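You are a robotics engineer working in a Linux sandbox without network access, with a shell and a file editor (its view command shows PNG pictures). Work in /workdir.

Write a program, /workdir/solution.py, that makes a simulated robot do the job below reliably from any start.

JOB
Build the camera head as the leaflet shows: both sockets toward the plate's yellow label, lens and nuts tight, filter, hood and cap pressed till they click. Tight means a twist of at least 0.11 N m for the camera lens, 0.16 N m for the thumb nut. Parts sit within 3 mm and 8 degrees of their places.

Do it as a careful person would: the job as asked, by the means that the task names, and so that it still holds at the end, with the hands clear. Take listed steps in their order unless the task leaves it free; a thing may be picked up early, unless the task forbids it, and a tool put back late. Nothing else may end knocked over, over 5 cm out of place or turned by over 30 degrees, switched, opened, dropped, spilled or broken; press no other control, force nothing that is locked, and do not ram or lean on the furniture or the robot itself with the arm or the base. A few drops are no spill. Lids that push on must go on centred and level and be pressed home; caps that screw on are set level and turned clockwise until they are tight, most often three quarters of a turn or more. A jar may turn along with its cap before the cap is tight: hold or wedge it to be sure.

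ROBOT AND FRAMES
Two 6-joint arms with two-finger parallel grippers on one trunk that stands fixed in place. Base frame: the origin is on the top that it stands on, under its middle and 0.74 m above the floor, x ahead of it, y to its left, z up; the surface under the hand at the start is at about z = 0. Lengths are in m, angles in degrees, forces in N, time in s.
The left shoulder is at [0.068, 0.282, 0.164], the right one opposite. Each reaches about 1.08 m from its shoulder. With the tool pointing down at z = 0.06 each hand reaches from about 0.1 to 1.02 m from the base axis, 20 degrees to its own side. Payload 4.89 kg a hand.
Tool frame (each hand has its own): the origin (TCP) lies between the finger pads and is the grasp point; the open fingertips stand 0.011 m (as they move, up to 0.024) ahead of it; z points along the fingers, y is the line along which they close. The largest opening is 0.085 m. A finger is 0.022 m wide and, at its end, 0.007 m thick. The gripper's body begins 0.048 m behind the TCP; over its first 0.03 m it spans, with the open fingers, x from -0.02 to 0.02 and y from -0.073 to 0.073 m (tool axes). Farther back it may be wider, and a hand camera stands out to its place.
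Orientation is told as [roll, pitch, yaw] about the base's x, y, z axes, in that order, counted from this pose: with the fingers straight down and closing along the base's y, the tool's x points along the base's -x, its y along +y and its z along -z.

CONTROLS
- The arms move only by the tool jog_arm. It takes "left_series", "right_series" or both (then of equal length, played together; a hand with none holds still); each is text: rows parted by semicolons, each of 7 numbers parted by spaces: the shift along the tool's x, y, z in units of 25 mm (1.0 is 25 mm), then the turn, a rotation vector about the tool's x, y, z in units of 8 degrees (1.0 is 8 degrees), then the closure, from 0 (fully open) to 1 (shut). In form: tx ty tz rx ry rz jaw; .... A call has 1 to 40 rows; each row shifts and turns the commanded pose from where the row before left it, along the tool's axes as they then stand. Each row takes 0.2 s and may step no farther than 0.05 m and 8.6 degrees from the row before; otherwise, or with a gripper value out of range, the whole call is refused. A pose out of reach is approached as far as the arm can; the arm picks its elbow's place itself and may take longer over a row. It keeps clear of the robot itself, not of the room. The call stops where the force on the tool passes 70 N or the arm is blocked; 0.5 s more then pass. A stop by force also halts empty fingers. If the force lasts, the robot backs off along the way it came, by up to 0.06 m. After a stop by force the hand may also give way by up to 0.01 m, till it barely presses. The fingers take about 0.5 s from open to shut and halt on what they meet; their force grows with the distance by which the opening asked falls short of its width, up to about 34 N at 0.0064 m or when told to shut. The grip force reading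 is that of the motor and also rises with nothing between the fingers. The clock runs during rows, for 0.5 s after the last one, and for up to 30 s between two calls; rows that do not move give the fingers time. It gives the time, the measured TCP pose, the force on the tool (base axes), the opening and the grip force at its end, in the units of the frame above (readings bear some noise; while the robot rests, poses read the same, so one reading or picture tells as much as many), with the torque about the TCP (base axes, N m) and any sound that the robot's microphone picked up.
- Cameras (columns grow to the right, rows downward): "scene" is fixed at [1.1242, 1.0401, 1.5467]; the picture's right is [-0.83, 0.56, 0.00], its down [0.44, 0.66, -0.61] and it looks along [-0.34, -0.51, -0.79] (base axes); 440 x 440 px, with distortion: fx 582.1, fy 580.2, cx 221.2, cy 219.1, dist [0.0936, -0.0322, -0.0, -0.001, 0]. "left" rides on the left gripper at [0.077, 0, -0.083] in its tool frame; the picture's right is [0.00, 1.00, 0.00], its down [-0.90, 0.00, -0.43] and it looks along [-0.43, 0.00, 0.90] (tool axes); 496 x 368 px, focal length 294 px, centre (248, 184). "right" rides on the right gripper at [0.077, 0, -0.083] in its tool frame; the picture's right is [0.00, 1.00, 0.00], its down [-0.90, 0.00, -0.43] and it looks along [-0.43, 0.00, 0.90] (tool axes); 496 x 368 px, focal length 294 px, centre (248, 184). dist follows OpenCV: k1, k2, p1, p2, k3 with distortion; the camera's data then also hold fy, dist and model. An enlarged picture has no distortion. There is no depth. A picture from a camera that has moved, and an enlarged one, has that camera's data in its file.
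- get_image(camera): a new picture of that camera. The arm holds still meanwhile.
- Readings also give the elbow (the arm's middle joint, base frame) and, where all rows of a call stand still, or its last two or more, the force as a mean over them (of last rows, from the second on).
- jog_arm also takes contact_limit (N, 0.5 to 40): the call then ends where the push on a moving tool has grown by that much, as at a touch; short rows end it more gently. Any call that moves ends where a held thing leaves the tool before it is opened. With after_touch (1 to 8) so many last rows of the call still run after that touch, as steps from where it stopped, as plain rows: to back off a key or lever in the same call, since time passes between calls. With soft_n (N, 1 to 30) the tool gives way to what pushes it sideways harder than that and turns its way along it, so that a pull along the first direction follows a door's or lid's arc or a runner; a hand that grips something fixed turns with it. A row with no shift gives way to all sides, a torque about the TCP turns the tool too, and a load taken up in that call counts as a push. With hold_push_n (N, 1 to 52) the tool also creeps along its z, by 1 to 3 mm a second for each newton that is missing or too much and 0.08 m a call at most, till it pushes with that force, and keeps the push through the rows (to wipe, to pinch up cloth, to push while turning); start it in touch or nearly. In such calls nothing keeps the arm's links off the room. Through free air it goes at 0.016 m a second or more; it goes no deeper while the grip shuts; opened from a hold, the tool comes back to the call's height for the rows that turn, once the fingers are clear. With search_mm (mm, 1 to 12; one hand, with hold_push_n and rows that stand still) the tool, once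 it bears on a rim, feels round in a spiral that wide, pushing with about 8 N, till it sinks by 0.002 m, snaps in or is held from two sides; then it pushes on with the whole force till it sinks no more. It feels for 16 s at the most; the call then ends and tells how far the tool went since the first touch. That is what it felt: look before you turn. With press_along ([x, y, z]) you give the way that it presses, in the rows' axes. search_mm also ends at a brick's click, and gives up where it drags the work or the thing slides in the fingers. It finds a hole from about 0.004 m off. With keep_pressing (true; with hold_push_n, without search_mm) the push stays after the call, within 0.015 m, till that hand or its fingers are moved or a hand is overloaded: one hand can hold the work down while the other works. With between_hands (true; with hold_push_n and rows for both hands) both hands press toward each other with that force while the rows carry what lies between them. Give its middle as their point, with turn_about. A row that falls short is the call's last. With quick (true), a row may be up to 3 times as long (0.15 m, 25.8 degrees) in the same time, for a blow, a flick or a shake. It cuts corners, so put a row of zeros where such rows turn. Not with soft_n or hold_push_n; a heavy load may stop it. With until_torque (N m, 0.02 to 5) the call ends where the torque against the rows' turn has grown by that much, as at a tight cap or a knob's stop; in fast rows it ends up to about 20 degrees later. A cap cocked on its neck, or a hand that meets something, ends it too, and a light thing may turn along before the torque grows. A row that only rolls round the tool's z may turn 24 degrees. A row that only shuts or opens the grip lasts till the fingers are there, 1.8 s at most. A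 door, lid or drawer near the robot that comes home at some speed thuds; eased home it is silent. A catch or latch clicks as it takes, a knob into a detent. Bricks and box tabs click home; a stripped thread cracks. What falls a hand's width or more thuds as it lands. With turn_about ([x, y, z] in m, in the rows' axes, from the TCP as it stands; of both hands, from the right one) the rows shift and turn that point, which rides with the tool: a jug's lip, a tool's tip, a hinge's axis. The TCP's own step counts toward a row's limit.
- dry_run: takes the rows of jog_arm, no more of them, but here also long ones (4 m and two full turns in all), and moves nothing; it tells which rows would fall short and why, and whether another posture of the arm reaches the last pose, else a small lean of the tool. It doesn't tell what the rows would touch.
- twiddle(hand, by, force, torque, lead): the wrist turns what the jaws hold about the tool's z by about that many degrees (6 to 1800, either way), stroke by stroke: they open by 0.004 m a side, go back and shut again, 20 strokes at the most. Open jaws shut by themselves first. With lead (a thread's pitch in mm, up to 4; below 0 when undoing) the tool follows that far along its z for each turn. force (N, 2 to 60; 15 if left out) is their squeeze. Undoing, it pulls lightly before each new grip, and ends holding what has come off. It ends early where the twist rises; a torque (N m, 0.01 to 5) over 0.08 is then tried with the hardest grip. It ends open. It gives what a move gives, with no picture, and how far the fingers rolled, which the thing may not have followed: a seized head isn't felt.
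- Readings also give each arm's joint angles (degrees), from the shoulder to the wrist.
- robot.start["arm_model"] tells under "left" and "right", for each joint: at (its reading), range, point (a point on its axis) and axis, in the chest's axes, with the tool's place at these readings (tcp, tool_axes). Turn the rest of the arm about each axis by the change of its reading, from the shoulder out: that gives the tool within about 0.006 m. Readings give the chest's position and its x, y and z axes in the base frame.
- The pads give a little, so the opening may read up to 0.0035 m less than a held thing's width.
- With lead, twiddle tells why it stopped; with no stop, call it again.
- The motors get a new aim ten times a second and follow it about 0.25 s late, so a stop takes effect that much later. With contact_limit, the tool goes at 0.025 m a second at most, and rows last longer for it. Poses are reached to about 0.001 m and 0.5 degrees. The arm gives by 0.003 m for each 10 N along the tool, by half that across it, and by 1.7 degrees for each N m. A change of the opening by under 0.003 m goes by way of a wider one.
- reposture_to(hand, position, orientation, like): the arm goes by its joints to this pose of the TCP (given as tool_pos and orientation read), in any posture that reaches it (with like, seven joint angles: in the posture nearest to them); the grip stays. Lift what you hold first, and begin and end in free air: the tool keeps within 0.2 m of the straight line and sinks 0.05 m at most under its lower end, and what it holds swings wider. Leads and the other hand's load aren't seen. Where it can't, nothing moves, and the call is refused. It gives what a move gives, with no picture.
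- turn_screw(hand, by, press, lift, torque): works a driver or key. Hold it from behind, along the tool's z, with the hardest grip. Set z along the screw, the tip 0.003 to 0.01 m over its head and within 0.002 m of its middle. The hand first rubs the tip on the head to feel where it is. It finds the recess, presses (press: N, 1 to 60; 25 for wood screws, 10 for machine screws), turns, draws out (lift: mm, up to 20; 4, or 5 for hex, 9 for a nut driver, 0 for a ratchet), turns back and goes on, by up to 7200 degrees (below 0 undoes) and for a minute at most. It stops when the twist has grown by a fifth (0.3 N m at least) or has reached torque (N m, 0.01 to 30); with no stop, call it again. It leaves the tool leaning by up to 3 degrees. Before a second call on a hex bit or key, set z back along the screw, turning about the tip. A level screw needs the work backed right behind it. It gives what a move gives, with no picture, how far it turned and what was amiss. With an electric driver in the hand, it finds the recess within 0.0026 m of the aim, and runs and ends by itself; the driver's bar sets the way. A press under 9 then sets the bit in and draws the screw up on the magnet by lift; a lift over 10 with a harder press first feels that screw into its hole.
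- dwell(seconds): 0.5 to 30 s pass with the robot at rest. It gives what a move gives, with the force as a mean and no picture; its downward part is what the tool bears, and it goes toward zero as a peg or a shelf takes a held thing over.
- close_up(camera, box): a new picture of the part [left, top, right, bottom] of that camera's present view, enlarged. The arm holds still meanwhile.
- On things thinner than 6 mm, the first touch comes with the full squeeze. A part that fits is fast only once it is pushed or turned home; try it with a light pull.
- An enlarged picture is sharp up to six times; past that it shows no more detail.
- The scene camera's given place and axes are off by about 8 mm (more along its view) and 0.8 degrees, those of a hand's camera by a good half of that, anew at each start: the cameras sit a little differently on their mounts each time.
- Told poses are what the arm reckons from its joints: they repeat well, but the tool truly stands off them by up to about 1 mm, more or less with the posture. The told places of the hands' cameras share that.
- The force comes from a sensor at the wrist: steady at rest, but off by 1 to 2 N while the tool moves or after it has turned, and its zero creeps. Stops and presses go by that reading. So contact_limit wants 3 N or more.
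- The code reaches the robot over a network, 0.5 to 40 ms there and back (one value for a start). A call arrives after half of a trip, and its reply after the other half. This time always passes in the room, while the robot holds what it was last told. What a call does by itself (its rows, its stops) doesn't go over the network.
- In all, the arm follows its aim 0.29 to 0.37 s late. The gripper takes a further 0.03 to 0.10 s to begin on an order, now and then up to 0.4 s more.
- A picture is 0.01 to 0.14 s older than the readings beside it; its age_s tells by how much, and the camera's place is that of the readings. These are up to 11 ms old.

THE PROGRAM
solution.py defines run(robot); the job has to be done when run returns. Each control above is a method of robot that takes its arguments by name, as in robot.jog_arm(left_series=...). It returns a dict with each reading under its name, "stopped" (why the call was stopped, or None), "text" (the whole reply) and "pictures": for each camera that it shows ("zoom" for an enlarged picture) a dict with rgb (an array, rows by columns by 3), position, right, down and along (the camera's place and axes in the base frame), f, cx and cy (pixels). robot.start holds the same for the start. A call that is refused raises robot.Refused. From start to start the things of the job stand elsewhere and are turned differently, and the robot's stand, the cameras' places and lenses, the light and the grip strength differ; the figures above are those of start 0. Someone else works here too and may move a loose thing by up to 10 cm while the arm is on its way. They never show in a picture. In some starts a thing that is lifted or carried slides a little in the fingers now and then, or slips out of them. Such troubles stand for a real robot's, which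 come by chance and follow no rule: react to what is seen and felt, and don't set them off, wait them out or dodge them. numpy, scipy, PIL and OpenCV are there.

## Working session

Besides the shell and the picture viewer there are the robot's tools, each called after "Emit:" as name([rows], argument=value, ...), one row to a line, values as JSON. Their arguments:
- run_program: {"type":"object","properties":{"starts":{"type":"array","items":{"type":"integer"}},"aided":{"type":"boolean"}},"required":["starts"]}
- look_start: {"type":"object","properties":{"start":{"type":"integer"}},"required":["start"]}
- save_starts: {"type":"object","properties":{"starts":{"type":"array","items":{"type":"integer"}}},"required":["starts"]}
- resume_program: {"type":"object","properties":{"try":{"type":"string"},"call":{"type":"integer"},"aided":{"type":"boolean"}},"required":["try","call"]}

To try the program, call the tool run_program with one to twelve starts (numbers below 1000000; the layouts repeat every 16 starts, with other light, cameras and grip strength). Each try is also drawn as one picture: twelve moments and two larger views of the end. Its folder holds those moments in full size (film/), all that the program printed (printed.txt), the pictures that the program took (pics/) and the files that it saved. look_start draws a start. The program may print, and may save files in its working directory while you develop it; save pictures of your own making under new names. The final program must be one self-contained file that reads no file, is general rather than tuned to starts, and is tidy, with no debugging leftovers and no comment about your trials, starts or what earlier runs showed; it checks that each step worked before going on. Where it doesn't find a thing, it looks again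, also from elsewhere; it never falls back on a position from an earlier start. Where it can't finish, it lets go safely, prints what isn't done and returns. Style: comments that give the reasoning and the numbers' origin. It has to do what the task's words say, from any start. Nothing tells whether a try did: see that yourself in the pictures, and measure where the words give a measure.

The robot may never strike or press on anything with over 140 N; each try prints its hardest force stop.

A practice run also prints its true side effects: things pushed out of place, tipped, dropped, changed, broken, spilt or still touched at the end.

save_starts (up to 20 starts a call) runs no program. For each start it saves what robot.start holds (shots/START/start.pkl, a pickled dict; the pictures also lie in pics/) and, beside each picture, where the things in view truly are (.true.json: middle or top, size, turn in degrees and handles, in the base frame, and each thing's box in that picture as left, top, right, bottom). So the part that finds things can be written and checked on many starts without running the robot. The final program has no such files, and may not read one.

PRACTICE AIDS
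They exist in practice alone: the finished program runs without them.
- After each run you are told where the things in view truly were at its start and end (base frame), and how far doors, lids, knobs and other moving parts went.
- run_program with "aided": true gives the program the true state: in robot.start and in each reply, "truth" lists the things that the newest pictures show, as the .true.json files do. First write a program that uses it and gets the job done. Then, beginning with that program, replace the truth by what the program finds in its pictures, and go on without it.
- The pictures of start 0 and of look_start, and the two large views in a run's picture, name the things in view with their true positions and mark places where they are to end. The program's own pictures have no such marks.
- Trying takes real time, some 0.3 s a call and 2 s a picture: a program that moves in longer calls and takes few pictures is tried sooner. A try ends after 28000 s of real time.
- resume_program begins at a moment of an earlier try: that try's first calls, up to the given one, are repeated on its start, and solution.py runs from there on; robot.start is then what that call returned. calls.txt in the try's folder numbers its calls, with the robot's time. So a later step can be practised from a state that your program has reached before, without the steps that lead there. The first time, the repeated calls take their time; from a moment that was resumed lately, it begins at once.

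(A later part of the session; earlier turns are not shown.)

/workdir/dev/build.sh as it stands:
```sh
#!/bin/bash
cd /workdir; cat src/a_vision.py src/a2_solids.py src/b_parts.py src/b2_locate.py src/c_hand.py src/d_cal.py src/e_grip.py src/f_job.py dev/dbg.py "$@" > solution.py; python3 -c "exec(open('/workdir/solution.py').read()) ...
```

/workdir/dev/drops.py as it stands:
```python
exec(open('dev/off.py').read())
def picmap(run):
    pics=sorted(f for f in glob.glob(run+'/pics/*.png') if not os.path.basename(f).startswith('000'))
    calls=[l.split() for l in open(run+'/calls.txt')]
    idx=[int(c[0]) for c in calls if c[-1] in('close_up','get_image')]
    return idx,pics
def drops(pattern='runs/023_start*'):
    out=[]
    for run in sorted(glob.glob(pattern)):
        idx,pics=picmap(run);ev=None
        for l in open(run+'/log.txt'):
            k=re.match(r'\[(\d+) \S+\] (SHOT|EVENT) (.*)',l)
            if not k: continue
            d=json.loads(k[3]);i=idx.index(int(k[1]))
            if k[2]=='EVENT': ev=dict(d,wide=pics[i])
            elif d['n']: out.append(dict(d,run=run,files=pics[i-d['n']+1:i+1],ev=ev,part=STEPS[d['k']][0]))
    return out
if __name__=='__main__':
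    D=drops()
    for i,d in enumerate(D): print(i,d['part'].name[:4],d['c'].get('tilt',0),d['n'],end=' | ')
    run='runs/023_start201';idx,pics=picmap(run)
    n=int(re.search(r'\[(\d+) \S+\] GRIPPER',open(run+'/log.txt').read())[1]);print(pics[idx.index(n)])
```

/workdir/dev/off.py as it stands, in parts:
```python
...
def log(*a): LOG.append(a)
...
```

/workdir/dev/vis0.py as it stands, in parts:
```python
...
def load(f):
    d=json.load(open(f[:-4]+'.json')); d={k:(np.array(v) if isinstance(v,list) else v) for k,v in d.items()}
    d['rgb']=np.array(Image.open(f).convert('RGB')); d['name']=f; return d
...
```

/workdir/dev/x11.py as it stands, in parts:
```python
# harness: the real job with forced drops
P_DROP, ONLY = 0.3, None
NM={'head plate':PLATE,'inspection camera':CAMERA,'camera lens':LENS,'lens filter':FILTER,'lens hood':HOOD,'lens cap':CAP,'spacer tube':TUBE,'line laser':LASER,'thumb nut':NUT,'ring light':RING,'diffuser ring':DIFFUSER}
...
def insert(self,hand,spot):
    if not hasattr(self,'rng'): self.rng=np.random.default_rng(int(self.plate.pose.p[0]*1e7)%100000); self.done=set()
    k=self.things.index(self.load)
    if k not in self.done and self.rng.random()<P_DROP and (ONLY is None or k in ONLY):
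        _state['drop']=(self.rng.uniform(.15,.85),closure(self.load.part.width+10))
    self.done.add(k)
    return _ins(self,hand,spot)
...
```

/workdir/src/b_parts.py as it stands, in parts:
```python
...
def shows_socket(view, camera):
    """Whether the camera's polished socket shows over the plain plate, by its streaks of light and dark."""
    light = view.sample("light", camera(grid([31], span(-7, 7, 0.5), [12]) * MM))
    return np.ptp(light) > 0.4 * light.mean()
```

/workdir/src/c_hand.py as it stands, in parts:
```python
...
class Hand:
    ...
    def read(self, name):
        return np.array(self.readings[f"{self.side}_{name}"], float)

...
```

```bash
cd /workdir && sed -i 's/np.ptp(light) > 0.4 \* light.mean()/np.ptp(light) > 0.7 * light.mean()/' src/b_parts.py && sed -i 's/P_DROP, ONLY = 0.3, None/P_DROP, ONLY = 0.35, None/; s/self.rng.uniform(.15,.85)/self.rng.uniform(.2,.97)/' dev/x11.py && dev/build.sh dev/x11.py
```

```text
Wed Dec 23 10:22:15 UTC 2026
```

Emit:
run_program(starts=[305,306,307,308,309,310,311,312], aided=true)

```text
start 305: the program ran to its end; ended at 1640 s after 554 calls; force stops 0; side effects: none; picture: runs/026_start305/film.png
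truly, at the start (base frame, m): head plate middle [0.504, 0.11, 0.065], turned 92.0 degrees; inspection camera middle [0.594, -0.012, 0.024], turned 90.0 degrees; line laser middle [0.635, 0.127, 0.023], turned 55.0 degrees; line laser middle [0.584, 0.285, 0.023], turned 95.0 degrees; spacer tube middle [0.4, -0.225, 0.05], turned 90.0 degrees; spacer tube middle [0.4, -0.17, 0.05], turned 90.0 degrees; spacer tube middle [0.4, -0.115, 0.05], turned 90.0 degrees; ring light middle [0.422, 0.318, 0.009], turned 92.0 degrees; diffuser ring middle [0.447, 0.487, 0.005], turned 86.0 degrees; camera lens middle [0.522, -0.061, 0.023], turned 65.0 degrees; lens filter middle [0.536, -0.217, 0.008], turned 81.0 degrees; lens hood middle [0.66, -0.086, 0.016], turned 87.0 degrees; lens cap middle [0.541, -0.132, 0.006], turned 91.0 degrees; thumb nut middle [0.539, 0.234, 0.007], turned 69.0 degrees; thumb nut middle [0.621, 0.326, 0.007], turned 60.0 degrees; thumb nut middle [0.62, 0.401, 0.007], turned 91.0 degrees
truly, at the end (base frame, m): head plate middle [0.503, 0.111, 0.065], turned 88.0 degrees; inspection camera middle [0.511, 0.111, 0.038], turned 88.0 degrees; line laser middle [0.474, 0.167, 0.037], turned -23.0 degrees; line laser middle [0.47, 0.058, 0.037], turned -137.0 degrees; spacer tube middle [0.533, 0.056, 0.055], turned 109.0 degrees; spacer tube middle [0.441, 0.114, 0.055], turned 158.0 degrees; spacer tube middle [0.537, 0.164, 0.055], turned 103.0 degrees; ring light middle [0.504, 0.111, 0.106], turned 87.0 degrees; diffuser ring middle [0.493, 0.112, 0.119], turned 88.0 degrees; camera lens middle [0.504, 0.111, 0.081], turned -88.0 degrees; lens filter middle [0.504, 0.111, 0.106], turned 108.0 degrees; lens hood middle [0.504, 0.111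, 0.126], turned 100.0 degrees; lens cap middle [0.504, 0.112, 0.141], turned 139.0 degrees; thumb nut middle [0.533, 0.056, 0.131], turned -15.0 degrees; thumb nut middle [0.537, 0.165, 0.131], turned -3.0 degrees; thumb nut middle [0.44, 0.114, 0.131], turned 6.0 degrees
Step 1: the camera slipped out of the fingers.
Step 2: the lens slipped out of the fingers.
Step 2: the lens did not come between the fingers.
Step 4: the laser slipped out of the fingers.
Step 8: the spacer slipped out of the fingers.
Step 14: the hood slipped out of the fingers.
The camera head is built.

start 306: the program ran to its end; ended at 1478 s after 550 calls; force stops 0; side effects: ch nut0 on the floor; picture: runs/026_start306/film.png
truly, at the start (base frame, m): head plate middle [0.45, 0.118, 0.065], turned 81.0 degrees; inspection camera middle [0.624, -0.006, 0.024], turned 105.0 degrees; line laser middle [0.592, 0.223, 0.023], turned 103.0 degrees; line laser middle [0.605, 0.182, 0.023], turned 95.0 degrees; spacer tube middle [0.4, -0.225, 0.05], turned 90.0 degrees; spacer tube middle [0.4, -0.17, 0.05], turned 90.0 degrees; spacer tube middle [0.4, -0.115, 0.05], turned 90.0 degrees; ring light middle [0.438, 0.318, 0.009], turned 92.0 degrees; diffuser ring middle [0.364, 0.49, 0.005], turned 114.0 degrees; camera lens middle [0.503, -0.07, 0.023], turned 121.0 degrees; lens filter middle [0.479, -0.276, 0.008], turned 102.0 degrees; lens hood middle [0.577, -0.185, 0.016], turned 77.0 degrees; lens cap middle [0.577, -0.084, 0.006], turned 89.0 degrees; thumb nut middle [0.657, 0.366, 0.007], turned 100.0 degrees; thumb nut middle [0.548, 0.391, 0.007], turned 110.0 degrees; thumb nut middle [0.534, 0.521, 0.007], turned 80.0 degrees
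truly, at the end (base frame, m): head plate middle [0.445, 0.122, 0.065], turned 83.0 degrees; inspection camera middle [0.452, 0.122, 0.038], turned 84.0 degrees; line laser middle [0.407, 0.072, 0.037], turned -114.0 degrees; line laser middle [0.42, 0.18, 0.037], turned 118.0 degrees; spacer tube middle [0.47, 0.065, 0.056], turned 123.0 degrees; spacer tube middle [0.383, 0.13, 0.055], turned 163.0 degrees; spacer tube middle [0.484, 0.173, 0.055], turned 109.0 degrees; ring light middle [0.446, 0.123, 0.106], turned 83.0 degrees; diffuser ring middle [0.45, 0.114, 0.119], turned -157.0 degrees; lens filter middle [0.445, 0.122, 0.106], turned 144.0 degrees; lens hood middle [0.577, -0.185, 0.016], turned 77.0 degrees; lens cap middle [0.577, -0.084, 0.006], turned 89.0 degrees; thumb nut middle [0.507, 0.173, -0.733], turned 120.0 degrees; thumb nut middle [0.383, 0.13, 0.131], turned -92.0 degrees; thumb nut middle [0.483, 0.173, 0.131], turned -143.0 degrees
Step 6: the spacer slipped out of the fingers.
Step 9: the ring light slipped out of the fingers.
Step 9: the ring light could not be taken up.
Step 11: the nut slipped out of the fingers.
Step 11: the nut could not be taken up.
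Step 12: the nut slipped out of the fingers.
Step 13: the nut slipped out of the fingers.
Step 13: the nut could not be taken up.
Step 13: the nut could not be taken up.
Step 13: the nut could not be taken up.
Step 13: the nut could not be taken up.
Step 13: the nut could not be taken up.
Gave up: step 13 failed 6 times. Not fitted: nut, hood, cap.

start 307: the program ran to its end; ended at 1948 s after 670 calls; force stops 0; side effects: none; picture: runs/026_start307/film.png
truly, at the start (base frame, m): head plate middle [0.49, 0.11, 0.065], turned 114.0 degrees; inspection camera middle [0.465, -0.054, 0.024], turned 98.0 degrees; line laser middle [0.634, 0.258, 0.023], turned 88.0 degrees; line laser middle [0.651, 0.218, 0.023], turned 54.0 degrees; spacer tube middle [0.4, -0.225, 0.05], turned 90.0 degrees; spacer tube middle [0.4, -0.17, 0.05], turned 90.0 degrees; spacer tube middle [0.4, -0.115, 0.05], turned 90.0 degrees; ring light middle [0.471, 0.307, 0.009], turned 80.0 degrees; diffuser ring middle [0.473, 0.509, 0.005], turned 87.0 degrees; camera lens middle [0.508, -0.14, 0.023], turned 74.0 degrees; lens filter middle [0.527, -0.268, 0.008], turned 106.0 degrees; lens hood middle [0.597, -0.205, 0.016], turned 117.0 degrees; lens cap middle [0.557, -0.058, 0.006], turned 68.0 degrees; thumb nut middle [0.655, 0.362, 0.007], turned 104.0 degrees; thumb nut middle [0.594, 0.374, 0.007], turned 76.0 degrees; thumb nut middle [0.603, 0.514, 0.007], turned 68.0 degrees
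truly, at the end (base frame, m): head plate middle [0.489, 0.111, 0.065], turned 107.0 degrees; inspection camera middle [0.495, 0.113, 0.038], turned 107.0 degrees; line laser middle [0.442, 0.154, 0.037], turned 106.0 degrees; line laser middle [0.474, 0.05, 0.037], turned -166.0 degrees; spacer tube middle [0.535, 0.068, 0.055], turned 117.0 degrees; spacer tube middle [0.429, 0.093, 0.055], turned 157.0 degrees; spacer tube middle [0.503, 0.172, 0.055], turned -128.0 degrees; ring light middle [0.489, 0.111, 0.106], turned 107.0 degrees; diffuser ring middle [0.496, 0.104, 0.119], turned -133.0 degrees; camera lens middle [0.489, 0.111, 0.081], turned -175.0 degrees; lens filter middle [0.489, 0.111, 0.106], turned 125.0 degrees; lens hood middle [0.489, 0.111, 0.126], turned 149.0 degrees; lens cap middle [0.489, 0.111, 0.14], turned -112.0 degrees; thumb nut middle [0.535, 0.068, 0.131], turned -137.0 degrees; thumb nut middle [0.503, 0.172, 0.131], turned 107.0 degrees; thumb nut middle [0.428, 0.093, 0.131], turned -62.0 degrees
Step 3: the filter did not come between the fingers.
Step 6: the spacer slipped out of the fingers.
Step 10: the diffuser slipped out of the fingers.
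Step 11: the nut slipped out of the fingers.
Step 12: the nut slipped out of the fingers.
Step 13: the nut slipped out of the fingers.
Step 13: the left arm was stopped: stopped in row 22 (left hand): the arm was blocked (upper arm on something outside); the commanded pose is now the measured one.
Step 15: the cap slipped out of the fingers.
The camera head is built.

start 308: the program ran to its end; ended at 1421 s after 524 calls; force stops 0; side effects: none; picture: runs/026_start308/film.png
truly, at the start (base frame, m): head plate middle [0.463, 0.116, 0.065], turned 105.0 degrees; inspection camera middle [0.484, -0.035, 0.024], turned 97.0 degrees; line laser middle [0.615, 0.218, 0.023], turned 84.0 degrees; line laser middle [0.63, 0.279, 0.023], turned 121.0 degrees; spacer tube middle [0.4, -0.225, 0.05], turned 90.0 degrees; spacer tube middle [0.4, -0.17, 0.05], turned 90.0 degrees; spacer tube middle [0.4, -0.115, 0.05], turned 90.0 degrees; ring light middle [0.445, 0.316, 0.009], turned 91.0 degrees; diffuser ring middle [0.452, 0.5, 0.005], turned 126.0 degrees; camera lens middle [0.462, -0.148, 0.023], turned 88.0 degrees; lens filter middle [0.522, -0.229, 0.008], turned 106.0 degrees; lens hood middle [0.631, -0.187, 0.016], turned 92.0 degrees; lens cap middle [0.585, -0.075, 0.006], turned 94.0 degrees; thumb nut middle [0.552, 0.356, 0.007], turned 96.0 degrees; thumb nut middle [0.644, 0.409, 0.007], turned 105.0 degrees; thumb nut middle [0.621, 0.353, 0.007], turned 91.0 degrees
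truly, at the end (base frame, m): head plate middle [0.463, 0.115, 0.065], turned 101.0 degrees; inspection camera middle [0.47, 0.116, 0.038], turned 101.0 degrees; line laser middle [0.422, 0.163, 0.037], turned 105.0 degrees; line laser middle [0.442, 0.055, 0.037], turned 91.0 degrees; spacer tube middle [0.401, 0.103, 0.055], turned -140.0 degrees; spacer tube middle [0.505, 0.067, 0.055], turned 107.0 degrees; spacer tube middle [0.484, 0.174, 0.055], turned 112.0 degrees; ring light middle [0.463, 0.114, 0.106], turned 101.0 degrees; diffuser ring middle [0.453, 0.112, 0.119], turned 101.0 degrees; camera lens middle [0.463, 0.114, 0.081], turned -90.0 degrees; lens filter middle [0.463, 0.114, 0.106], turned 137.0 degrees; lens hood middle [0.463, 0.114, 0.126], turned 123.0 degrees; lens cap middle [0.463, 0.114, 0.141], turned -45.0 degrees; thumb nut middle [0.401, 0.103, 0.131], turned 9.0 degrees; thumb nut middle [0.504, 0.067, 0.131], turned 7.0 degrees; thumb nut middle [0.484, 0.174, 0.131], turned 48.0 degrees
Step 3: the filter slipped out of the fingers.
Step 5: the laser slipped out of the fingers.
Step 7: the spacer slipped out of the fingers.
Step 11: the nut slipped out of the fingers.
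Step 15: the cap slipped out of the fingers.
The camera head is built.

start 309: the program ran to its end; ended at 1747 s after 636 calls; force stops 0; side effects: none; picture: runs/026_start309/film.png
truly, at the start (base frame, m): head plate middle [0.49, 0.08, 0.065], turned 103.0 degrees; inspection camera middle [0.498, -0.097, 0.024], turned 101.0 degrees; line laser middle [0.618, 0.172, 0.023], turned 84.0 degrees; line laser middle [0.619, 0.209, 0.023], turned 123.0 degrees; spacer tube middle [0.4, -0.225, 0.05], turned 90.0 degrees; spacer tube middle [0.4, -0.17, 0.05], turned 90.0 degrees; spacer tube middle [0.4, -0.115, 0.05], turned 90.0 degrees; ring light middle [0.422, 0.266, 0.009], turned 95.0 degrees; diffuser ring middle [0.356, 0.488, 0.005], turned 56.0 degrees; camera lens middle [0.49, -0.161, 0.023], turned 83.0 degrees; lens filter middle [0.495, -0.233, 0.008], turned 57.0 degrees; lens hood middle [0.63, -0.187, 0.016], turned 93.0 degrees; lens cap middle [0.633, -0.034, 0.006], turned 80.0 degrees; thumb nut middle [0.598, 0.316, 0.007], turned 59.0 degrees; thumb nut middle [0.523, 0.463, 0.007], turned 100.0 degrees; thumb nut middle [0.648, 0.396, 0.007], turned 77.0 degrees
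truly, at the end (base frame, m): head plate middle [0.489, 0.081, 0.065], turned 99.0 degrees; inspection camera middle [0.496, 0.082, 0.038], turned 100.0 degrees; line laser middle [0.449, 0.13, 0.037], turned 143.0 degrees; line laser middle [0.467, 0.022, 0.037], turned 33.0 degrees; spacer tube middle [0.427, 0.071, 0.055], turned 169.0 degrees; spacer tube middle [0.529, 0.032, 0.055], turned 122.0 degrees; spacer tube middle [0.511, 0.14, 0.055], turned -26.0 degrees; ring light middle [0.489, 0.081, 0.106], turned 99.0 degrees; diffuser ring middle [0.495, 0.074, 0.119], turned -141.0 degrees; camera lens middle [0.489, 0.081, 0.081], turned -169.0 degrees; lens filter middle [0.489, 0.081, 0.106], turned 117.0 degrees; lens hood middle [0.489, 0.081, 0.126], turned 114.0 degrees; lens cap middle [0.489, 0.081, 0.141], turned 119.0 degrees; thumb nut middle [0.427, 0.071, 0.131], turned -27.0 degrees; thumb nut middle [0.511, 0.14, 0.131], turned -5.0 degrees; thumb nut middle [0.529, 0.032, 0.131], turned 101.0 degrees
Step 1: the camera slipped out of the fingers.
Step 3: the filter slipped out of the fingers.
Step 4: the laser slipped out of the fingers.
Step 5: the laser slipped out of the fingers.
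Step 6: the spacer slipped out of the fingers.
Step 8: the spacer slipped out of the fingers.
Step 10: the diffuser slipped out of the fingers.
Step 13: the nut did not come between the fingers.
Step 14: the hood slipped out of the fingers.
The camera head is built.

start 310: the program ran to its end; ended at 1570 s after 547 calls; force stops 0; side effects: none; picture: runs/026_start310/film.png
truly, at the start (base frame, m): head plate middle [0.53, 0.095, 0.065], turned 72.0 degrees; inspection camera middle [0.463, -0.064, 0.024], turned 130.0 degrees; line laser middle [0.582, 0.233, 0.023], turned 87.0 degrees; line laser middle [0.496, 0.375, 0.023], turned 123.0 degrees; spacer tube middle [0.4, -0.225, 0.05], turned 90.0 degrees; spacer tube middle [0.4, -0.17, 0.05], turned 90.0 degrees; spacer tube middle [0.4, -0.115, 0.05], turned 90.0 degrees; ring light middle [0.417, 0.279, 0.009], turned 92.0 degrees; diffuser ring middle [0.482, 0.504, 0.005], turned 92.0 degrees; camera lens middle [0.525, -0.184, 0.023], turned 76.0 degrees; lens filter middle [0.563, -0.277, 0.008], turned 54.0 degrees; lens hood middle [0.643, -0.219, 0.016], turned 72.0 degrees; lens cap middle [0.593, -0.087, 0.006], turned 98.0 degrees; thumb nut middle [0.645, 0.332, 0.007], turned 83.0 degrees; thumb nut middle [0.6, 0.425, 0.007], turned 117.0 degrees; thumb nut middle [0.547, 0.335, 0.007], turned 106.0 degrees
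truly, at the end (base frame, m): head plate middle [0.529, 0.095, 0.065], turned 67.0 degrees; inspection camera middle [0.536, 0.093, 0.038], turned 67.0 degrees; line laser middle [0.479, 0.057, 0.037], turned -135.0 degrees; line laser middle [0.521, 0.158, 0.037], turned 120.0 degrees; spacer tube middle [0.471, 0.12, 0.055], turned 120.0 degrees; spacer tube middle [0.536, 0.032, 0.055], turned 103.0 degrees; spacer tube middle [0.579, 0.133, 0.055], turned 102.0 degrees; ring light middle [0.53, 0.095, 0.106], turned 67.0 degrees; diffuser ring middle [0.521, 0.099, 0.119], turned 67.0 degrees; camera lens middle [0.529, 0.095, 0.081], turned -139.0 degrees; lens filter middle [0.529, 0.095, 0.106], turned 89.0 degrees; lens hood middle [0.529, 0.095, 0.126], turned 104.0 degrees; lens cap middle [0.529, 0.095, 0.14], turned 76.0 degrees; thumb nut middle [0.471, 0.12, 0.131], turned 27.0 degrees; thumb nut middle [0.579, 0.133, 0.131], turned 107.0 degrees; thumb nut middle [0.537, 0.033, 0.131], turned 48.0 degrees
Step 1: the camera slipped out of the fingers.
Step 3: the filter slipped out of the fingers.
Step 7: the spacer slipped out of the fingers.
Step 9: the ring light slipped out of the fingers.
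Step 11: the nut slipped out of the fingers.
Step 15: the cap slipped out of the fingers.
The camera head is built.

start 311: the program ran to its end; ended at 1194 s after 431 calls; force stops 0; side effects: none; picture: runs/026_start311/film.png
truly, at the start (base frame, m): head plate middle [0.517, 0.081, 0.065], turned 87.0 degrees; inspection camera middle [0.509, -0.057, 0.024], turned 96.0 degrees; line laser middle [0.631, 0.21, 0.023], turned 119.0 degrees; line laser middle [0.598, 0.258, 0.023], turned 78.0 degrees; spacer tube middle [0.4, -0.225, 0.05], turned 90.0 degrees; spacer tube middle [0.4, -0.17, 0.05], turned 90.0 degrees; spacer tube middle [0.4, -0.115, 0.05], turned 90.0 degrees; ring light middle [0.489, 0.252, 0.009], turned 88.0 degrees; diffuser ring middle [0.451, 0.464, 0.005], turned 65.0 degrees; camera lens middle [0.469, -0.17, 0.023], turned 83.0 degrees; lens filter middle [0.488, -0.281, 0.008], turned 69.0 degrees; lens hood middle [0.562, -0.189, 0.016], turned 86.0 degrees; lens cap middle [0.598, -0.066, 0.006], turned 88.0 degrees; thumb nut middle [0.649, 0.308, 0.007], turned 78.0 degrees; thumb nut middle [0.653, 0.422, 0.007], turned 110.0 degrees; thumb nut middle [0.608, 0.507, 0.007], turned 100.0 degrees
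truly, at the end (base frame, m): head plate middle [0.515, 0.082, 0.065], turned 81.0 degrees; inspection camera middle [0.522, 0.081, 0.038], turned 81.0 degrees; line laser middle [0.475, 0.034, 0.037], turned -110.0 degrees; line laser middle [0.493, 0.141, 0.037], turned 89.0 degrees; spacer tube middle [0.537, 0.023, 0.055], turned 108.0 degrees; spacer tube middle [0.453, 0.093, 0.055], turned 145.0 degrees; spacer tube middle [0.555, 0.131, 0.055], turned 100.0 degrees; ring light middle [0.516, 0.082, 0.106], turned 81.0 degrees; diffuser ring middle [0.521, 0.09, 0.119], turned -39.0 degrees; camera lens middle [0.515, 0.082, 0.081], turned -135.0 degrees; lens filter middle [0.515, 0.082, 0.106], turned 104.0 degrees; lens hood middle [0.515, 0.082, 0.126], turned 111.0 degrees; lens cap middle [0.515, 0.082, 0.14], turned 127.0 degrees; thumb nut middle [0.453, 0.092, 0.131], turned -133.0 degrees; thumb nut middle [0.537, 0.023, 0.131], turned 21.0 degrees; thumb nut middle [0.555, 0.131, 0.131], turned 14.0 degrees
Step 1: the camera slipped out of the fingers.
Step 8: the spacer slipped out of the fingers.
Step 12: the nut slipped out of the fingers.
The camera head is built.

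start 312: the program ran to its end; ended at 1496 s after 538 calls; force stops 0; side effects: none; picture: runs/026_start312/film.png
truly, at the start (base frame, m): head plate middle [0.482, 0.078, 0.065], turned 87.0 degrees; inspection camera middle [0.636, 0.05, 0.024], turned 120.0 degrees; line laser middle [0.67, 0.184, 0.023], turned 84.0 degrees; line laser middle [0.606, 0.195, 0.023], turned 59.0 degrees; spacer tube middle [0.4, -0.225, 0.05], turned 90.0 degrees; spacer tube middle [0.4, -0.17, 0.05], turned 90.0 degrees; spacer tube middle [0.4, -0.115, 0.05], turned 90.0 degrees; ring light middle [0.482, 0.286, 0.009], turned 79.0 degrees; diffuser ring middle [0.382, 0.47, 0.005], turned 82.0 degrees; camera lens middle [0.515, -0.097, 0.023], turned 122.0 degrees; lens filter middle [0.536, -0.278, 0.008], turned 76.0 degrees; lens hood middle [0.582, -0.19, 0.016], turned 113.0 degrees; lens cap middle [0.617, -0.098, 0.006], turned 63.0 degrees; thumb nut middle [0.51, 0.423, 0.007], turned 77.0 degrees; thumb nut middle [0.65, 0.338, 0.007], turned 104.0 degrees; thumb nut middle [0.625, 0.407, 0.007], turned 115.0 degrees
truly, at the end (base frame, m): head plate middle [0.481, 0.079, 0.065], turned 79.0 degrees; inspection camera middle [0.488, 0.078, 0.038], turned 80.0 degrees; line laser middle [0.44, 0.032, 0.037], turned 12.0 degrees; line laser middle [0.461, 0.139, 0.037], turned 78.0 degrees; spacer tube middle [0.42, 0.092, 0.055], turned 159.0 degrees; spacer tube middle [0.502, 0.02, 0.055], turned 85.0 degrees; spacer tube middle [0.523, 0.127, 0.055], turned 103.0 degrees; ring light middle [0.482, 0.08, 0.106], turned 79.0 degrees; diffuser ring middle [0.487, 0.087, 0.119], turned -41.0 degrees; camera lens middle [0.481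, 0.079, 0.081], turned 164.0 degrees; lens filter middle [0.481, 0.079, 0.106], turned 107.0 degrees; lens hood middle [0.481, 0.079, 0.126], turned 136.0 degrees; lens cap middle [0.481, 0.079, 0.14], turned 54.0 degrees; thumb nut middle [0.523, 0.127, 0.131], turned -4.0 degrees; thumb nut middle [0.502, 0.02, 0.131], turned 20.0 degrees; thumb nut middle [0.42, 0.091, 0.131], turned 17.0 degrees
Step 1: the camera slipped out of the fingers.
Step 2: the lens did not come between the fingers.
Step 3: the filter slipped out of the fingers.
Step 5: the laser slipped out of the fingers.
Step 8: the spacer slipped out of the fingers.
Step 9: the ring light slipped out of the fingers.
Step 10: the diffuser slipped out of the fingers.
Step 15: the cap slipped out of the fingers.
The camera head is built.
```

```bash
cd /workdir; echo == 306; grep -E "^\[" runs/026_start306/log.txt | grep -E "SETB|FORCED|regrip|shove|truth|examine" | sed -e 's/ r\[[^]]*\]//g' | cut -c1-190; echo == 307; grep -n -B14 -A6 "upper arm" runs/026_start307/log.txt | cut -c1-230 | head -48
```

```text
== 306
[158 308.1] FORCED DROP 11
[160 314.5] SETBACK the spacer slipped out of the fingers
[175 342.0] examine spacer [406.0, -69.95, 15.0] <[411.2, -78.7, 0.0]> 0.91
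[175 342.0]   truth (([411.0, -79.0, 42.0] 0)) got ([411.18, -78.65, 41.51] 0.10)
[241 446.6] FORCED DROP 12
[243 452.8] SETBACK the ring light slipped out of the fingers
[256 475.8] examine ring light [426.0, 100.97, 15.0] <[459.8, 129.2, 86.7]> 0.29
[256 475.8]   truth () got ([455.66, 127.11, 94.41] 31.33)
[264 508.9] examine ring light [450.0, 147.1, 15.0] <[448.8, 137.9, 29.2]> 0.26
[264 508.9]   truth () got ([447.0, 140.67, 37.56] 21.59)
[271 536.9] examine ring light [492.0, 47.1, 15.0] <[463.4, 107.2, 45.2]> 0.18
[271 536.9]   truth () got ([469.02, 107.63, 52.22] 39.00)
[278 571.0] examine ring light [449.95, 119.8, 114.0] <[446.6, 118.8, 125.6]> 0.73
[278 571.0]   truth (([448.0, 116.0, 135.0] 9)) got ([447.12, 117.37, 134.46] 9.52)
[278 571.0] regrip ring light 22.25 left lean 9.52 0.00 tilt 9.52 0.00 room [470.62, 314.12, 35.32] wrist -134.08 71.04
[286 603.3] SETBACK the ring light could not be taken up
[318 650.0] FORCED DROP 28
[320 659.5] SETBACK the nut slipped out of the fingers
[332 685.6] examine nut [520.0, 233.19, 15.0] <[519.8, 231.8, 14.0]> 0.86
[332 685.6]   truth (([520.0, 230.0, 7.0] 180)) got ([519.82, 231.85, 7.01] 179.95)
[332 685.6] regrip nut -92.54 left lean 65.04 25.00 tilt 179.95 90.00 room [405.0, 408.61, 27.72] wrist -1.25 86.23
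[337 701.5] SETBACK the nut could not be taken up
[346 720.5] examine nut [518.0, 234.31, 15.0] <[519.9, 231.8, 14.0]> 0.86
[346 720.5]   truth (([520.0, 230.0, 7.0] 180)) got ([519.89, 231.82, 7.0] 179.98)
[346 720.5] regrip nut -92.56 left lean 64.99 25.00 tilt 179.98 90.00 room [405.0, 408.61, 27.71] wrist 53.29 86.23
[360 762.0] examine nut [404.67, 424.84, 13.47] <[408.2, 417.8, 12.3]> 0.83
[360 762.0]   truth (([409.0, 424.0, 13.0] 90)) got ([408.14, 424.79, 12.28] 90.03)
[360 762.0] regrip nut 12.67 left lean 25.03 65.00 tilt 90.03 0.00 room [416.76, 413.24, 22.81] wrist -133.34 -20.77
[374 803.7] examine nut [405.41, 425.34, 7.51] <[405.9, 424.8, 0.0]> 0.92
[374 803.7]   truth (([406.0, 424.0, 7.0] 0)) got ([405.86, 424.78, 7.0] 0.02)
[403 971.0] FORCED DROP 20
[405 979.3] SETBACK the nut slipped out of the fingers
[414 998.7] examine nut [478.0, 244.21, 15.0] <[478.8, 243.6, 14.0]> 0.92
[414 998.7]   truth (([479.0, 242.0, 7.0] 180)) got ([478.75, 243.61, 7.01] 179.96)
[414 998.7] regrip nut -92.54 left lean 65.00 25.00 tilt 179.96 90.00 room [471.81, 339.19, 27.71] wrist 54.27 -82.33
[428 1040.7] examine nut [480.36, 324.59, 12.51] <[477.0, 331.3, 12.0]> 0.87
[428 1040.7]   truth (([481.0, 324.0, 12.0] 90)) got ([480.52, 325.19, 12.0] 90.03)
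[428 1040.7] regrip nut 12.11 left lean 25.03 65.00 tilt 90.03 0.00 room [475.7, 341.06, 22.81] wrist 129.96 41.14
[442 1085.1] examine nut [479.42, 324.89, 8.01] <[479.8, 323.9, 0.0]> 0.90
[442 1085.1]   truth (([480.0, 323.0, 7.0] 0)) got ([479.79, 323.88, 7.0] 0.01)
[471 1252.5] FORCED DROP 8
[473 1257.9] SETBACK the nut slipped out of the fingers
[482 1274.0] examine nut [356.0, 234.79, 15.0] <[354.2, 253.2, 2.6]> 0.69
[482 1274.0]   truth () got ([352.83, 253.16, 9.48] 10.99)
[482 1274.0] regrip nut 12.00 left lean 14.01 25.00 tilt 10.99 0.00 room [431.87, 343.02, 29.5] wrist 4.83 -67.17
[487 1290.6] SETBACK the nut could not be taken up
[496 1309.8] examine nut [352.0, 232.9, 15.0] <[355.4, 242.8, 3.2]> 0.66
[496 1309.8]   truth () got ([353.86, 242.9, 10.06] 12.46)
[496 1309.8] regrip nut 13.63 left lean 12.54 25.00 tilt 12.46 0.00 room [431.87, 343.02, 29.5] wrist 4.31 -67.17
[501 1329.1] SETBACK the nut could not be taken up
[510 1346.0] examine nut [352.0, 231.09, 15.0] <[351.2, 246.6, 0.6]> 0.65
[510 1346.0]   truth () got ([351.22, 246.58, 7.55] 0.01)
[510 1346.0] regrip nut 4.20 left lean 59.99 60.00 tilt 0.01 0.00 room [430.0, 364.35, 23.7] wrist 8.51 28.94
[515 1372.1] SETBACK the nut could not be taken up
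[524 1391.3] examine nut [352.0, 233.19, 15.0] <[353.4, 249.2, 0.1]> 0.61
[524 1391.3]   truth () got ([353.36, 249.16, 7.1] 0.03)
[530 1411.5] examine nut [353.36, 249.16, 7.1] <[352.8, 250.3, 6.7]> 0.67
[530 1411.5]   truth () got ([351.34, 249.59, 13.53] 13.68)
[530 1411.5] regrip nut 3.86 left lean 51.32 65.00 tilt 13.68 0.00 room [430.0, 365.72, 25.72] wrist 12.31 24.11
[535 1432.2] SETBACK the nut could not be taken up
[544 1449.1] examine nut [350.0, 232.21, 15.0] <[351.4, 247.8, 0.3]> 0.68
[544 1449.1]   truth () got ([351.44, 247.76, 7.35] 0.02)
[544 1449.1] regrip nut 6.11 left lean 34.98 35.00 tilt 0.02 0.00 room [428.65, 355.05, 28.67] wrist 2.17 66.09
[549 1473.9] SETBACK the nut could not be taken up
== 307
521-[464 1277.5] insert nut <[533.6, 67.4, 124.0] r[-0.0, -0.0, -178.7]> yaw 131.20 merit -2.26 clear 3.79
522-[464 1277.5] FORCED DROP 11
523-    (465 1282.6) l jog p=[614.0, 259.2, 178.0] o=[-0.1, -0.4, 12.9] F=[-1.5, -3.3, -2.1] w=0.0 heard: thud 
524-    (466 1283.9) l jog p=[614.0, 259.2, 178.1] o=[-0.1, -0.4, 12.9] F=[-1.5, -3.1, -2.1] w=0.0  
525-[466 1283.9] SETBACK the nut slipped out of the fingers
526-    (467 1287.0) l jog p=[541.3, 430.6, 399.5] o=[0.1, 15.8, -0.2] F=[-0.6, -3.8, -2.6] w=85.1  
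527-    (468 1288.3) l jog p=[541.4, 430.6, 399.5] o=[0.1, 15.8, -0.2] F=[-0.4, -3.6, -2.1] w=85.1  
528-    (470 1292.5) l jog p=[626.2, 391.3, 207.9] o=[-0.2, -0.1, -90.0] F=[0.5, 2.1, 1.0] w=85.1  
529-    (472 1296.2) l jog p=[556.1, 321.8, 207.7] o=[0.1, -0.3, -0.1] F=[-1.1, -2.7, -1.9] w=85.1  
530-    (474 1301.6) l jog p=[694.0, 303.3, 208.4] o=[0.1, 0.0, 165.0] F=[-5.1, -9.2, -4.5] w=85.1  
531-[475 1301.6] locate nut ((1335.13 179.95 0.90) (1319.15 179.98 0.89) (1311.29 179.97 0.89) (1297.97 179.96 0.89) (1170.60 178.41 0.90) (977.95 172.89 0.83) (830.10 1.56 0.83) (749.93 165.68 0.73) (732.50 0.02 0.70) (650.53 156
532-[475 1301.6] examine nut [626.0, 321.22, 15.0] <[627.8, 320.3, 14.0] r[-165.1, 71.7, -0.1]> 0.90
533-[475 1301.6]   truth (([627.0, 321.0, 7.0] 180)) got ([627.77, 320.33, 7.01] 179.95)
534-[475 1301.6] regrip nut -92.53 left lean 64.96 25.00 tilt 179.95 90.00 room [571.81, 339.19, 27.72] wrist 5.84 -76.67
535:    (476 1311.6) l jog p=[646.0, 324.9, 202.2] o=[-0.8, 60.1, 32.5] F=[-1.2, -7.0, -4.6] w=35.3 stopped in row 22 (left hand): the arm was blocked (upper arm on something outside); the commanded pose is now 
536:[476 1311.6] SETBACK the left arm was stopped: stopped in row 22 (left hand): the arm was blocked (upper arm on something outside); the commanded pose is now the measured one
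537-    (477 1314.5) l jog p=[538.8, 428.3, 399.4] o=[0.2, 15.6, 0.6] F=[-0.6, -3.8, -2.7] w=85.1  
538-    (478 1315.8) l jog p=[540.8, 430.4, 399.3] o=[0.2, 15.6, 0.1] F=[-1.2, -3.8, -2.5] w=85.1  
539-    (480 1319.9) l jog p=[626.3, 393.0, 207.2] o=[0.1, 0.0, -90.0] F=[1.0, 1.8, 1.0] w=85.1  
540-    (482 1323.6) l jog p=[555.9, 322.5, 207.2] o=[0.0, -0.1, 0.0] F=[-1.1, -2.7, -1.3] w=85.1  
541-    (484 1329.0) l jog p=[693.6, 304.4, 206.2] o=[0.0, -0.4, 165.0] F=[-5.0, -8.8, -5.0] w=85.1  
542-[485 1329.0] locate nut ((1298.13 179.98 0.89) (1281.40 179.99 0.88) (1273.16 179.99 0.88) (1140.98 179.39 0.89) (1095.85 179.29 0.87) (859.42 0.26 0.84) (845.41 1.40 0.83) (844.05 0.02 0.77) (814.96 0.01 0.75) (621.75 146.39 
```

View /workdir/runs/026_start306/film.png

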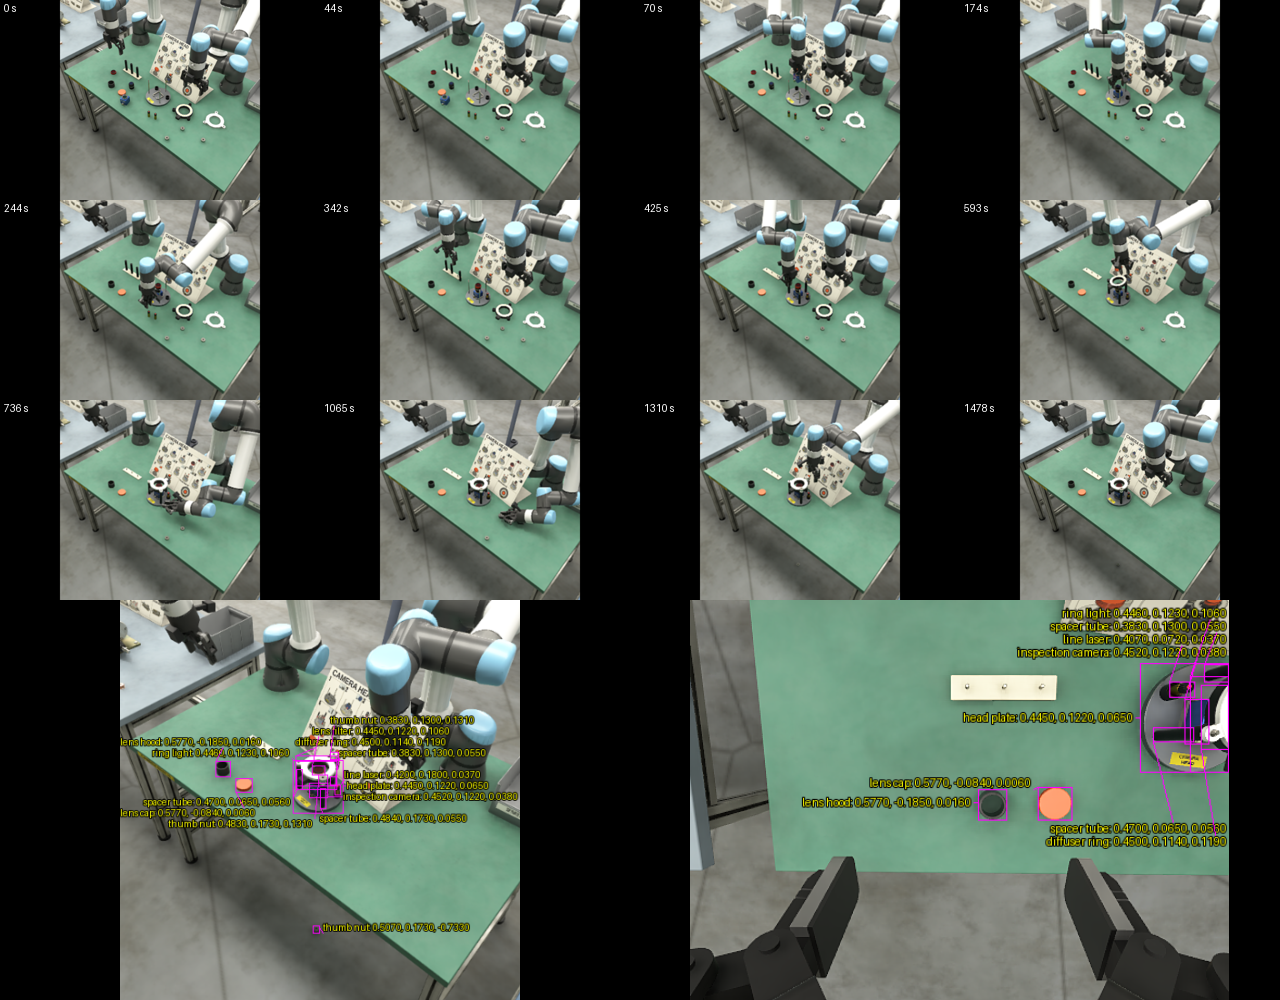

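```bash
cd /workdir && export OMP_NUM_THREADS=1 OPENBLAS_NUM_THREADS=1 && cat > dev/t17.py <<'E'
exec(open('dev/drops.py').read().split("if __name__")[0])
import pickle
from PIL import Image
st=pickle.load(open(sorted(glob.glob('shots/*/start.pkl'))[0],'rb'))
np.set_printoptions(precision=3,suppress=True)
for side in ('left','right'):
    m=st['arm_model'][side]
    for k in m: print(side,k,np.array(m[k]).round(3).tolist())
    print(st[side+'_elbow'],st[side+'_tool_pos'])
run='runs/026_start306';idx,pics=picmap(run);ims=[]
for n in (476,478,480,482):
    k=min(range(len(idx)),key=lambda i:abs(idx[i]-n));ims.append(cv2.resize(load(pics[k])['rgb'],(400,297),interpolation=cv2.INTER_AREA))
run='runs/026_start307';idx,pics=picmap(run)
print(open(run+'/calls.txt').readlines()[476][:200]);print([l for l in open(run+'/log.txt') if 'fence' in l][-1])
Image.fromarray(np.hstack(ims)).save('dev/m.png')
E
python3 dev/t17.py; grep fence runs/026_start306/log.txt | tail -1
```

```text
left at [-3.09, -10.6, 0.0, 114.65, 104.14, 89.96, -3.11]
left range [[-170.0, 170.0], [-95.0, 112.0], [0.0, 0.0], [2.0, 164.0], [-66.0, 273.0], [-170.0, 170.0], [-175.0, 175.0]]
left point [[0.06, 0.42, 0.0], [0.067, 0.282, 0.0], [0.067, 0.282, 0.0], [-0.018, 0.409, 0.418], [0.362, 0.429, 0.323], [0.369, 0.302, 0.323], [0.469, 0.308, 0.223]]
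left axis [[0.0, 0.0, -1.0], [-0.054, 0.998, 0.0], [0.0, 0.0, 0.0], [-0.054, 0.998, 0.0], [0.054, -0.998, 0.0], [0.998, 0.054, 0.002], [-0.002, 0.001, 1.0]]
[50 50.1] fence [280.0, 280.0, 280.0, 280.0, 280.0, 280.0, 280.0, 315.0, 315.0, 315.0, 320.0, 320.0, 320.0, 320.0, 325.0, 325.0, 325.0, 330.0, 330.0, 330.0, 330.0, 335.0, 335.0, 335.0, 335.0, 340.0, 340.0, 340.0, 340.0, 340.0, 280.0, 280.0, 280.0, 280.0, 280.0, 280.0, 280.0]Traceback (most recent call last):
  File "/workdir/dev/t17.py", line 8, in <module>
    for k in m: print(side,k,np.array(m[k]).round(3).tolist())
                             ~~~~~~~~~~~~~~~~~~~~^^^
numpy._core._exceptions._UFuncOutputCastingError: Cannot cast ufunc 'multiply' output from dtype('float64') to dtype('bool') with casting rule 'same_kind'
```

View /workdir/dev/m.png

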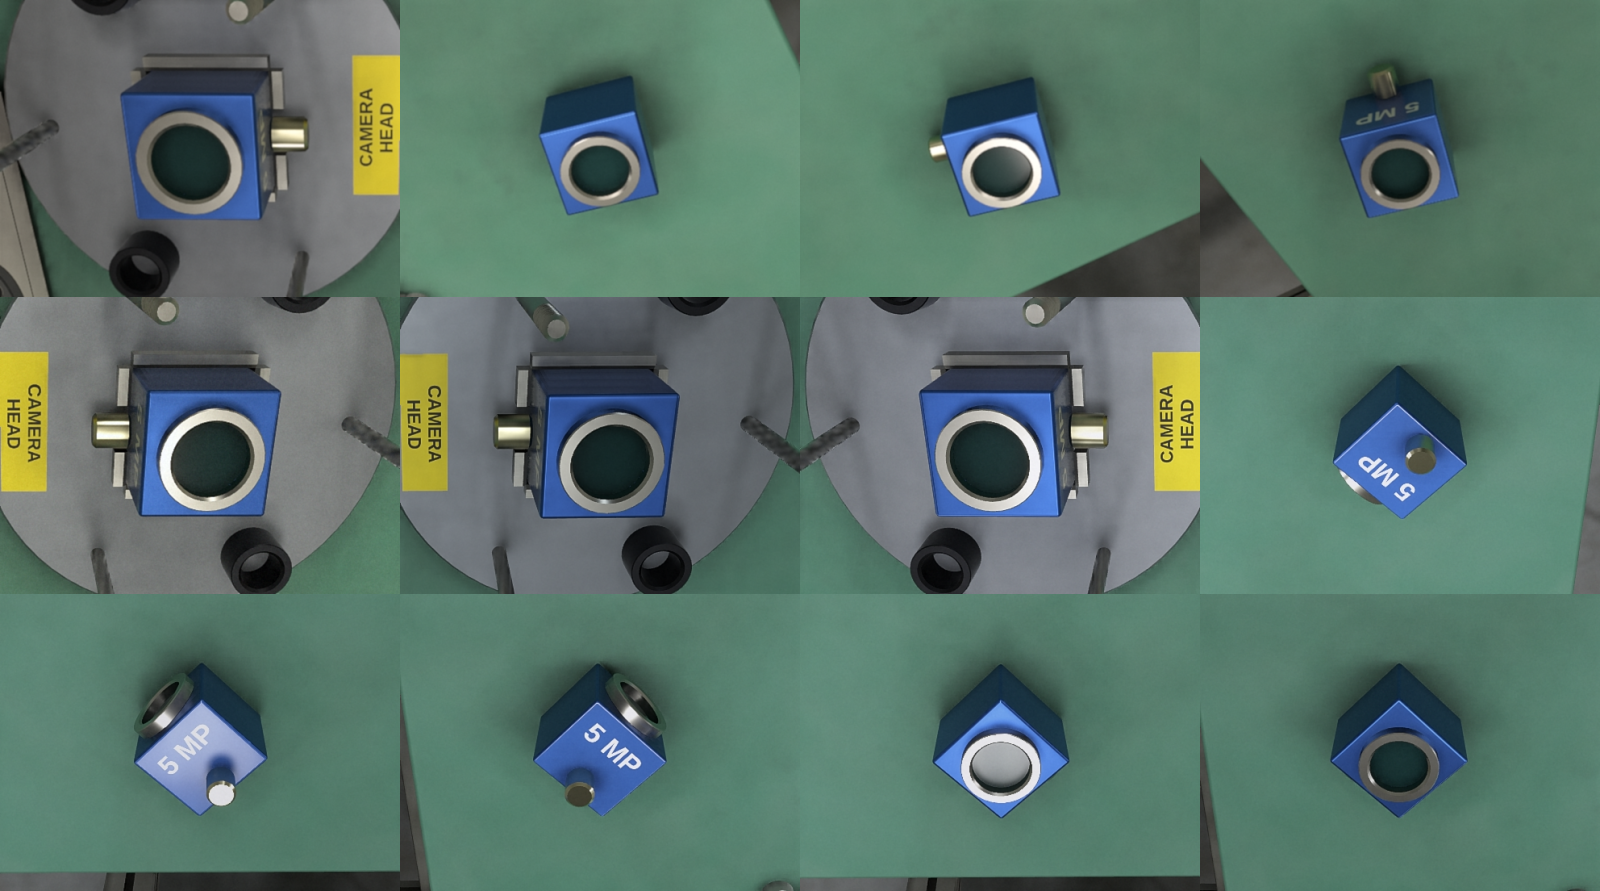

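```bash
cd /workdir && export OMP_NUM_THREADS=1 OPENBLAS_NUM_THREADS=1 && sed -i "s/    for k in m: print.*/    print(m['point'])/" dev/t17.py && python3 dev/t17.py
```

```text
[[0.06, 0.42, 0.0], [0.0674, 0.2822, 0.0], [0.0674, 0.2822, 0.0], [-0.0177, 0.4088, 0.4178], [0.362, 0.4293, 0.3226], [0.3689, 0.3025, 0.3226], [0.4689, 0.3078, 0.2228]]
[-0.0179, 0.4089, 0.5819] [0.469, 0.3077, 0.2448]
[[0.06, -0.42, 0.0], [0.0154, -0.2894, 0.0], [0.0154, -0.2894, 0.0], [0.132, -0.388, 0.4177], [0.4963, -0.2637, 0.3432], [0.4553, -0.1435, 0.3432], [0.55, -0.1113, 0.2432]]
[0.1319, -0.388, 0.5821] [0.5498, -0.1116, 0.2653]
477 1314.5 s jog_arm

[49 58.2] fence [280.0, 280.0, 280.0, 280.0, 280.0, 280.0, 280.0, 280.0, 280.0, 280.0, 290.0, 295.0, 300.0, 305.0, 310.0, 315.0, 320.0, 325.0, 330.0, 335.0, 340.0, 345.0, 345.0, 350.0, 350.0, 350.0, 315.0, 280.0, 280.0, 280.0, 280.0, 280.0, 280.0, 280.0, 280.0, 280.0, 280.0]
```

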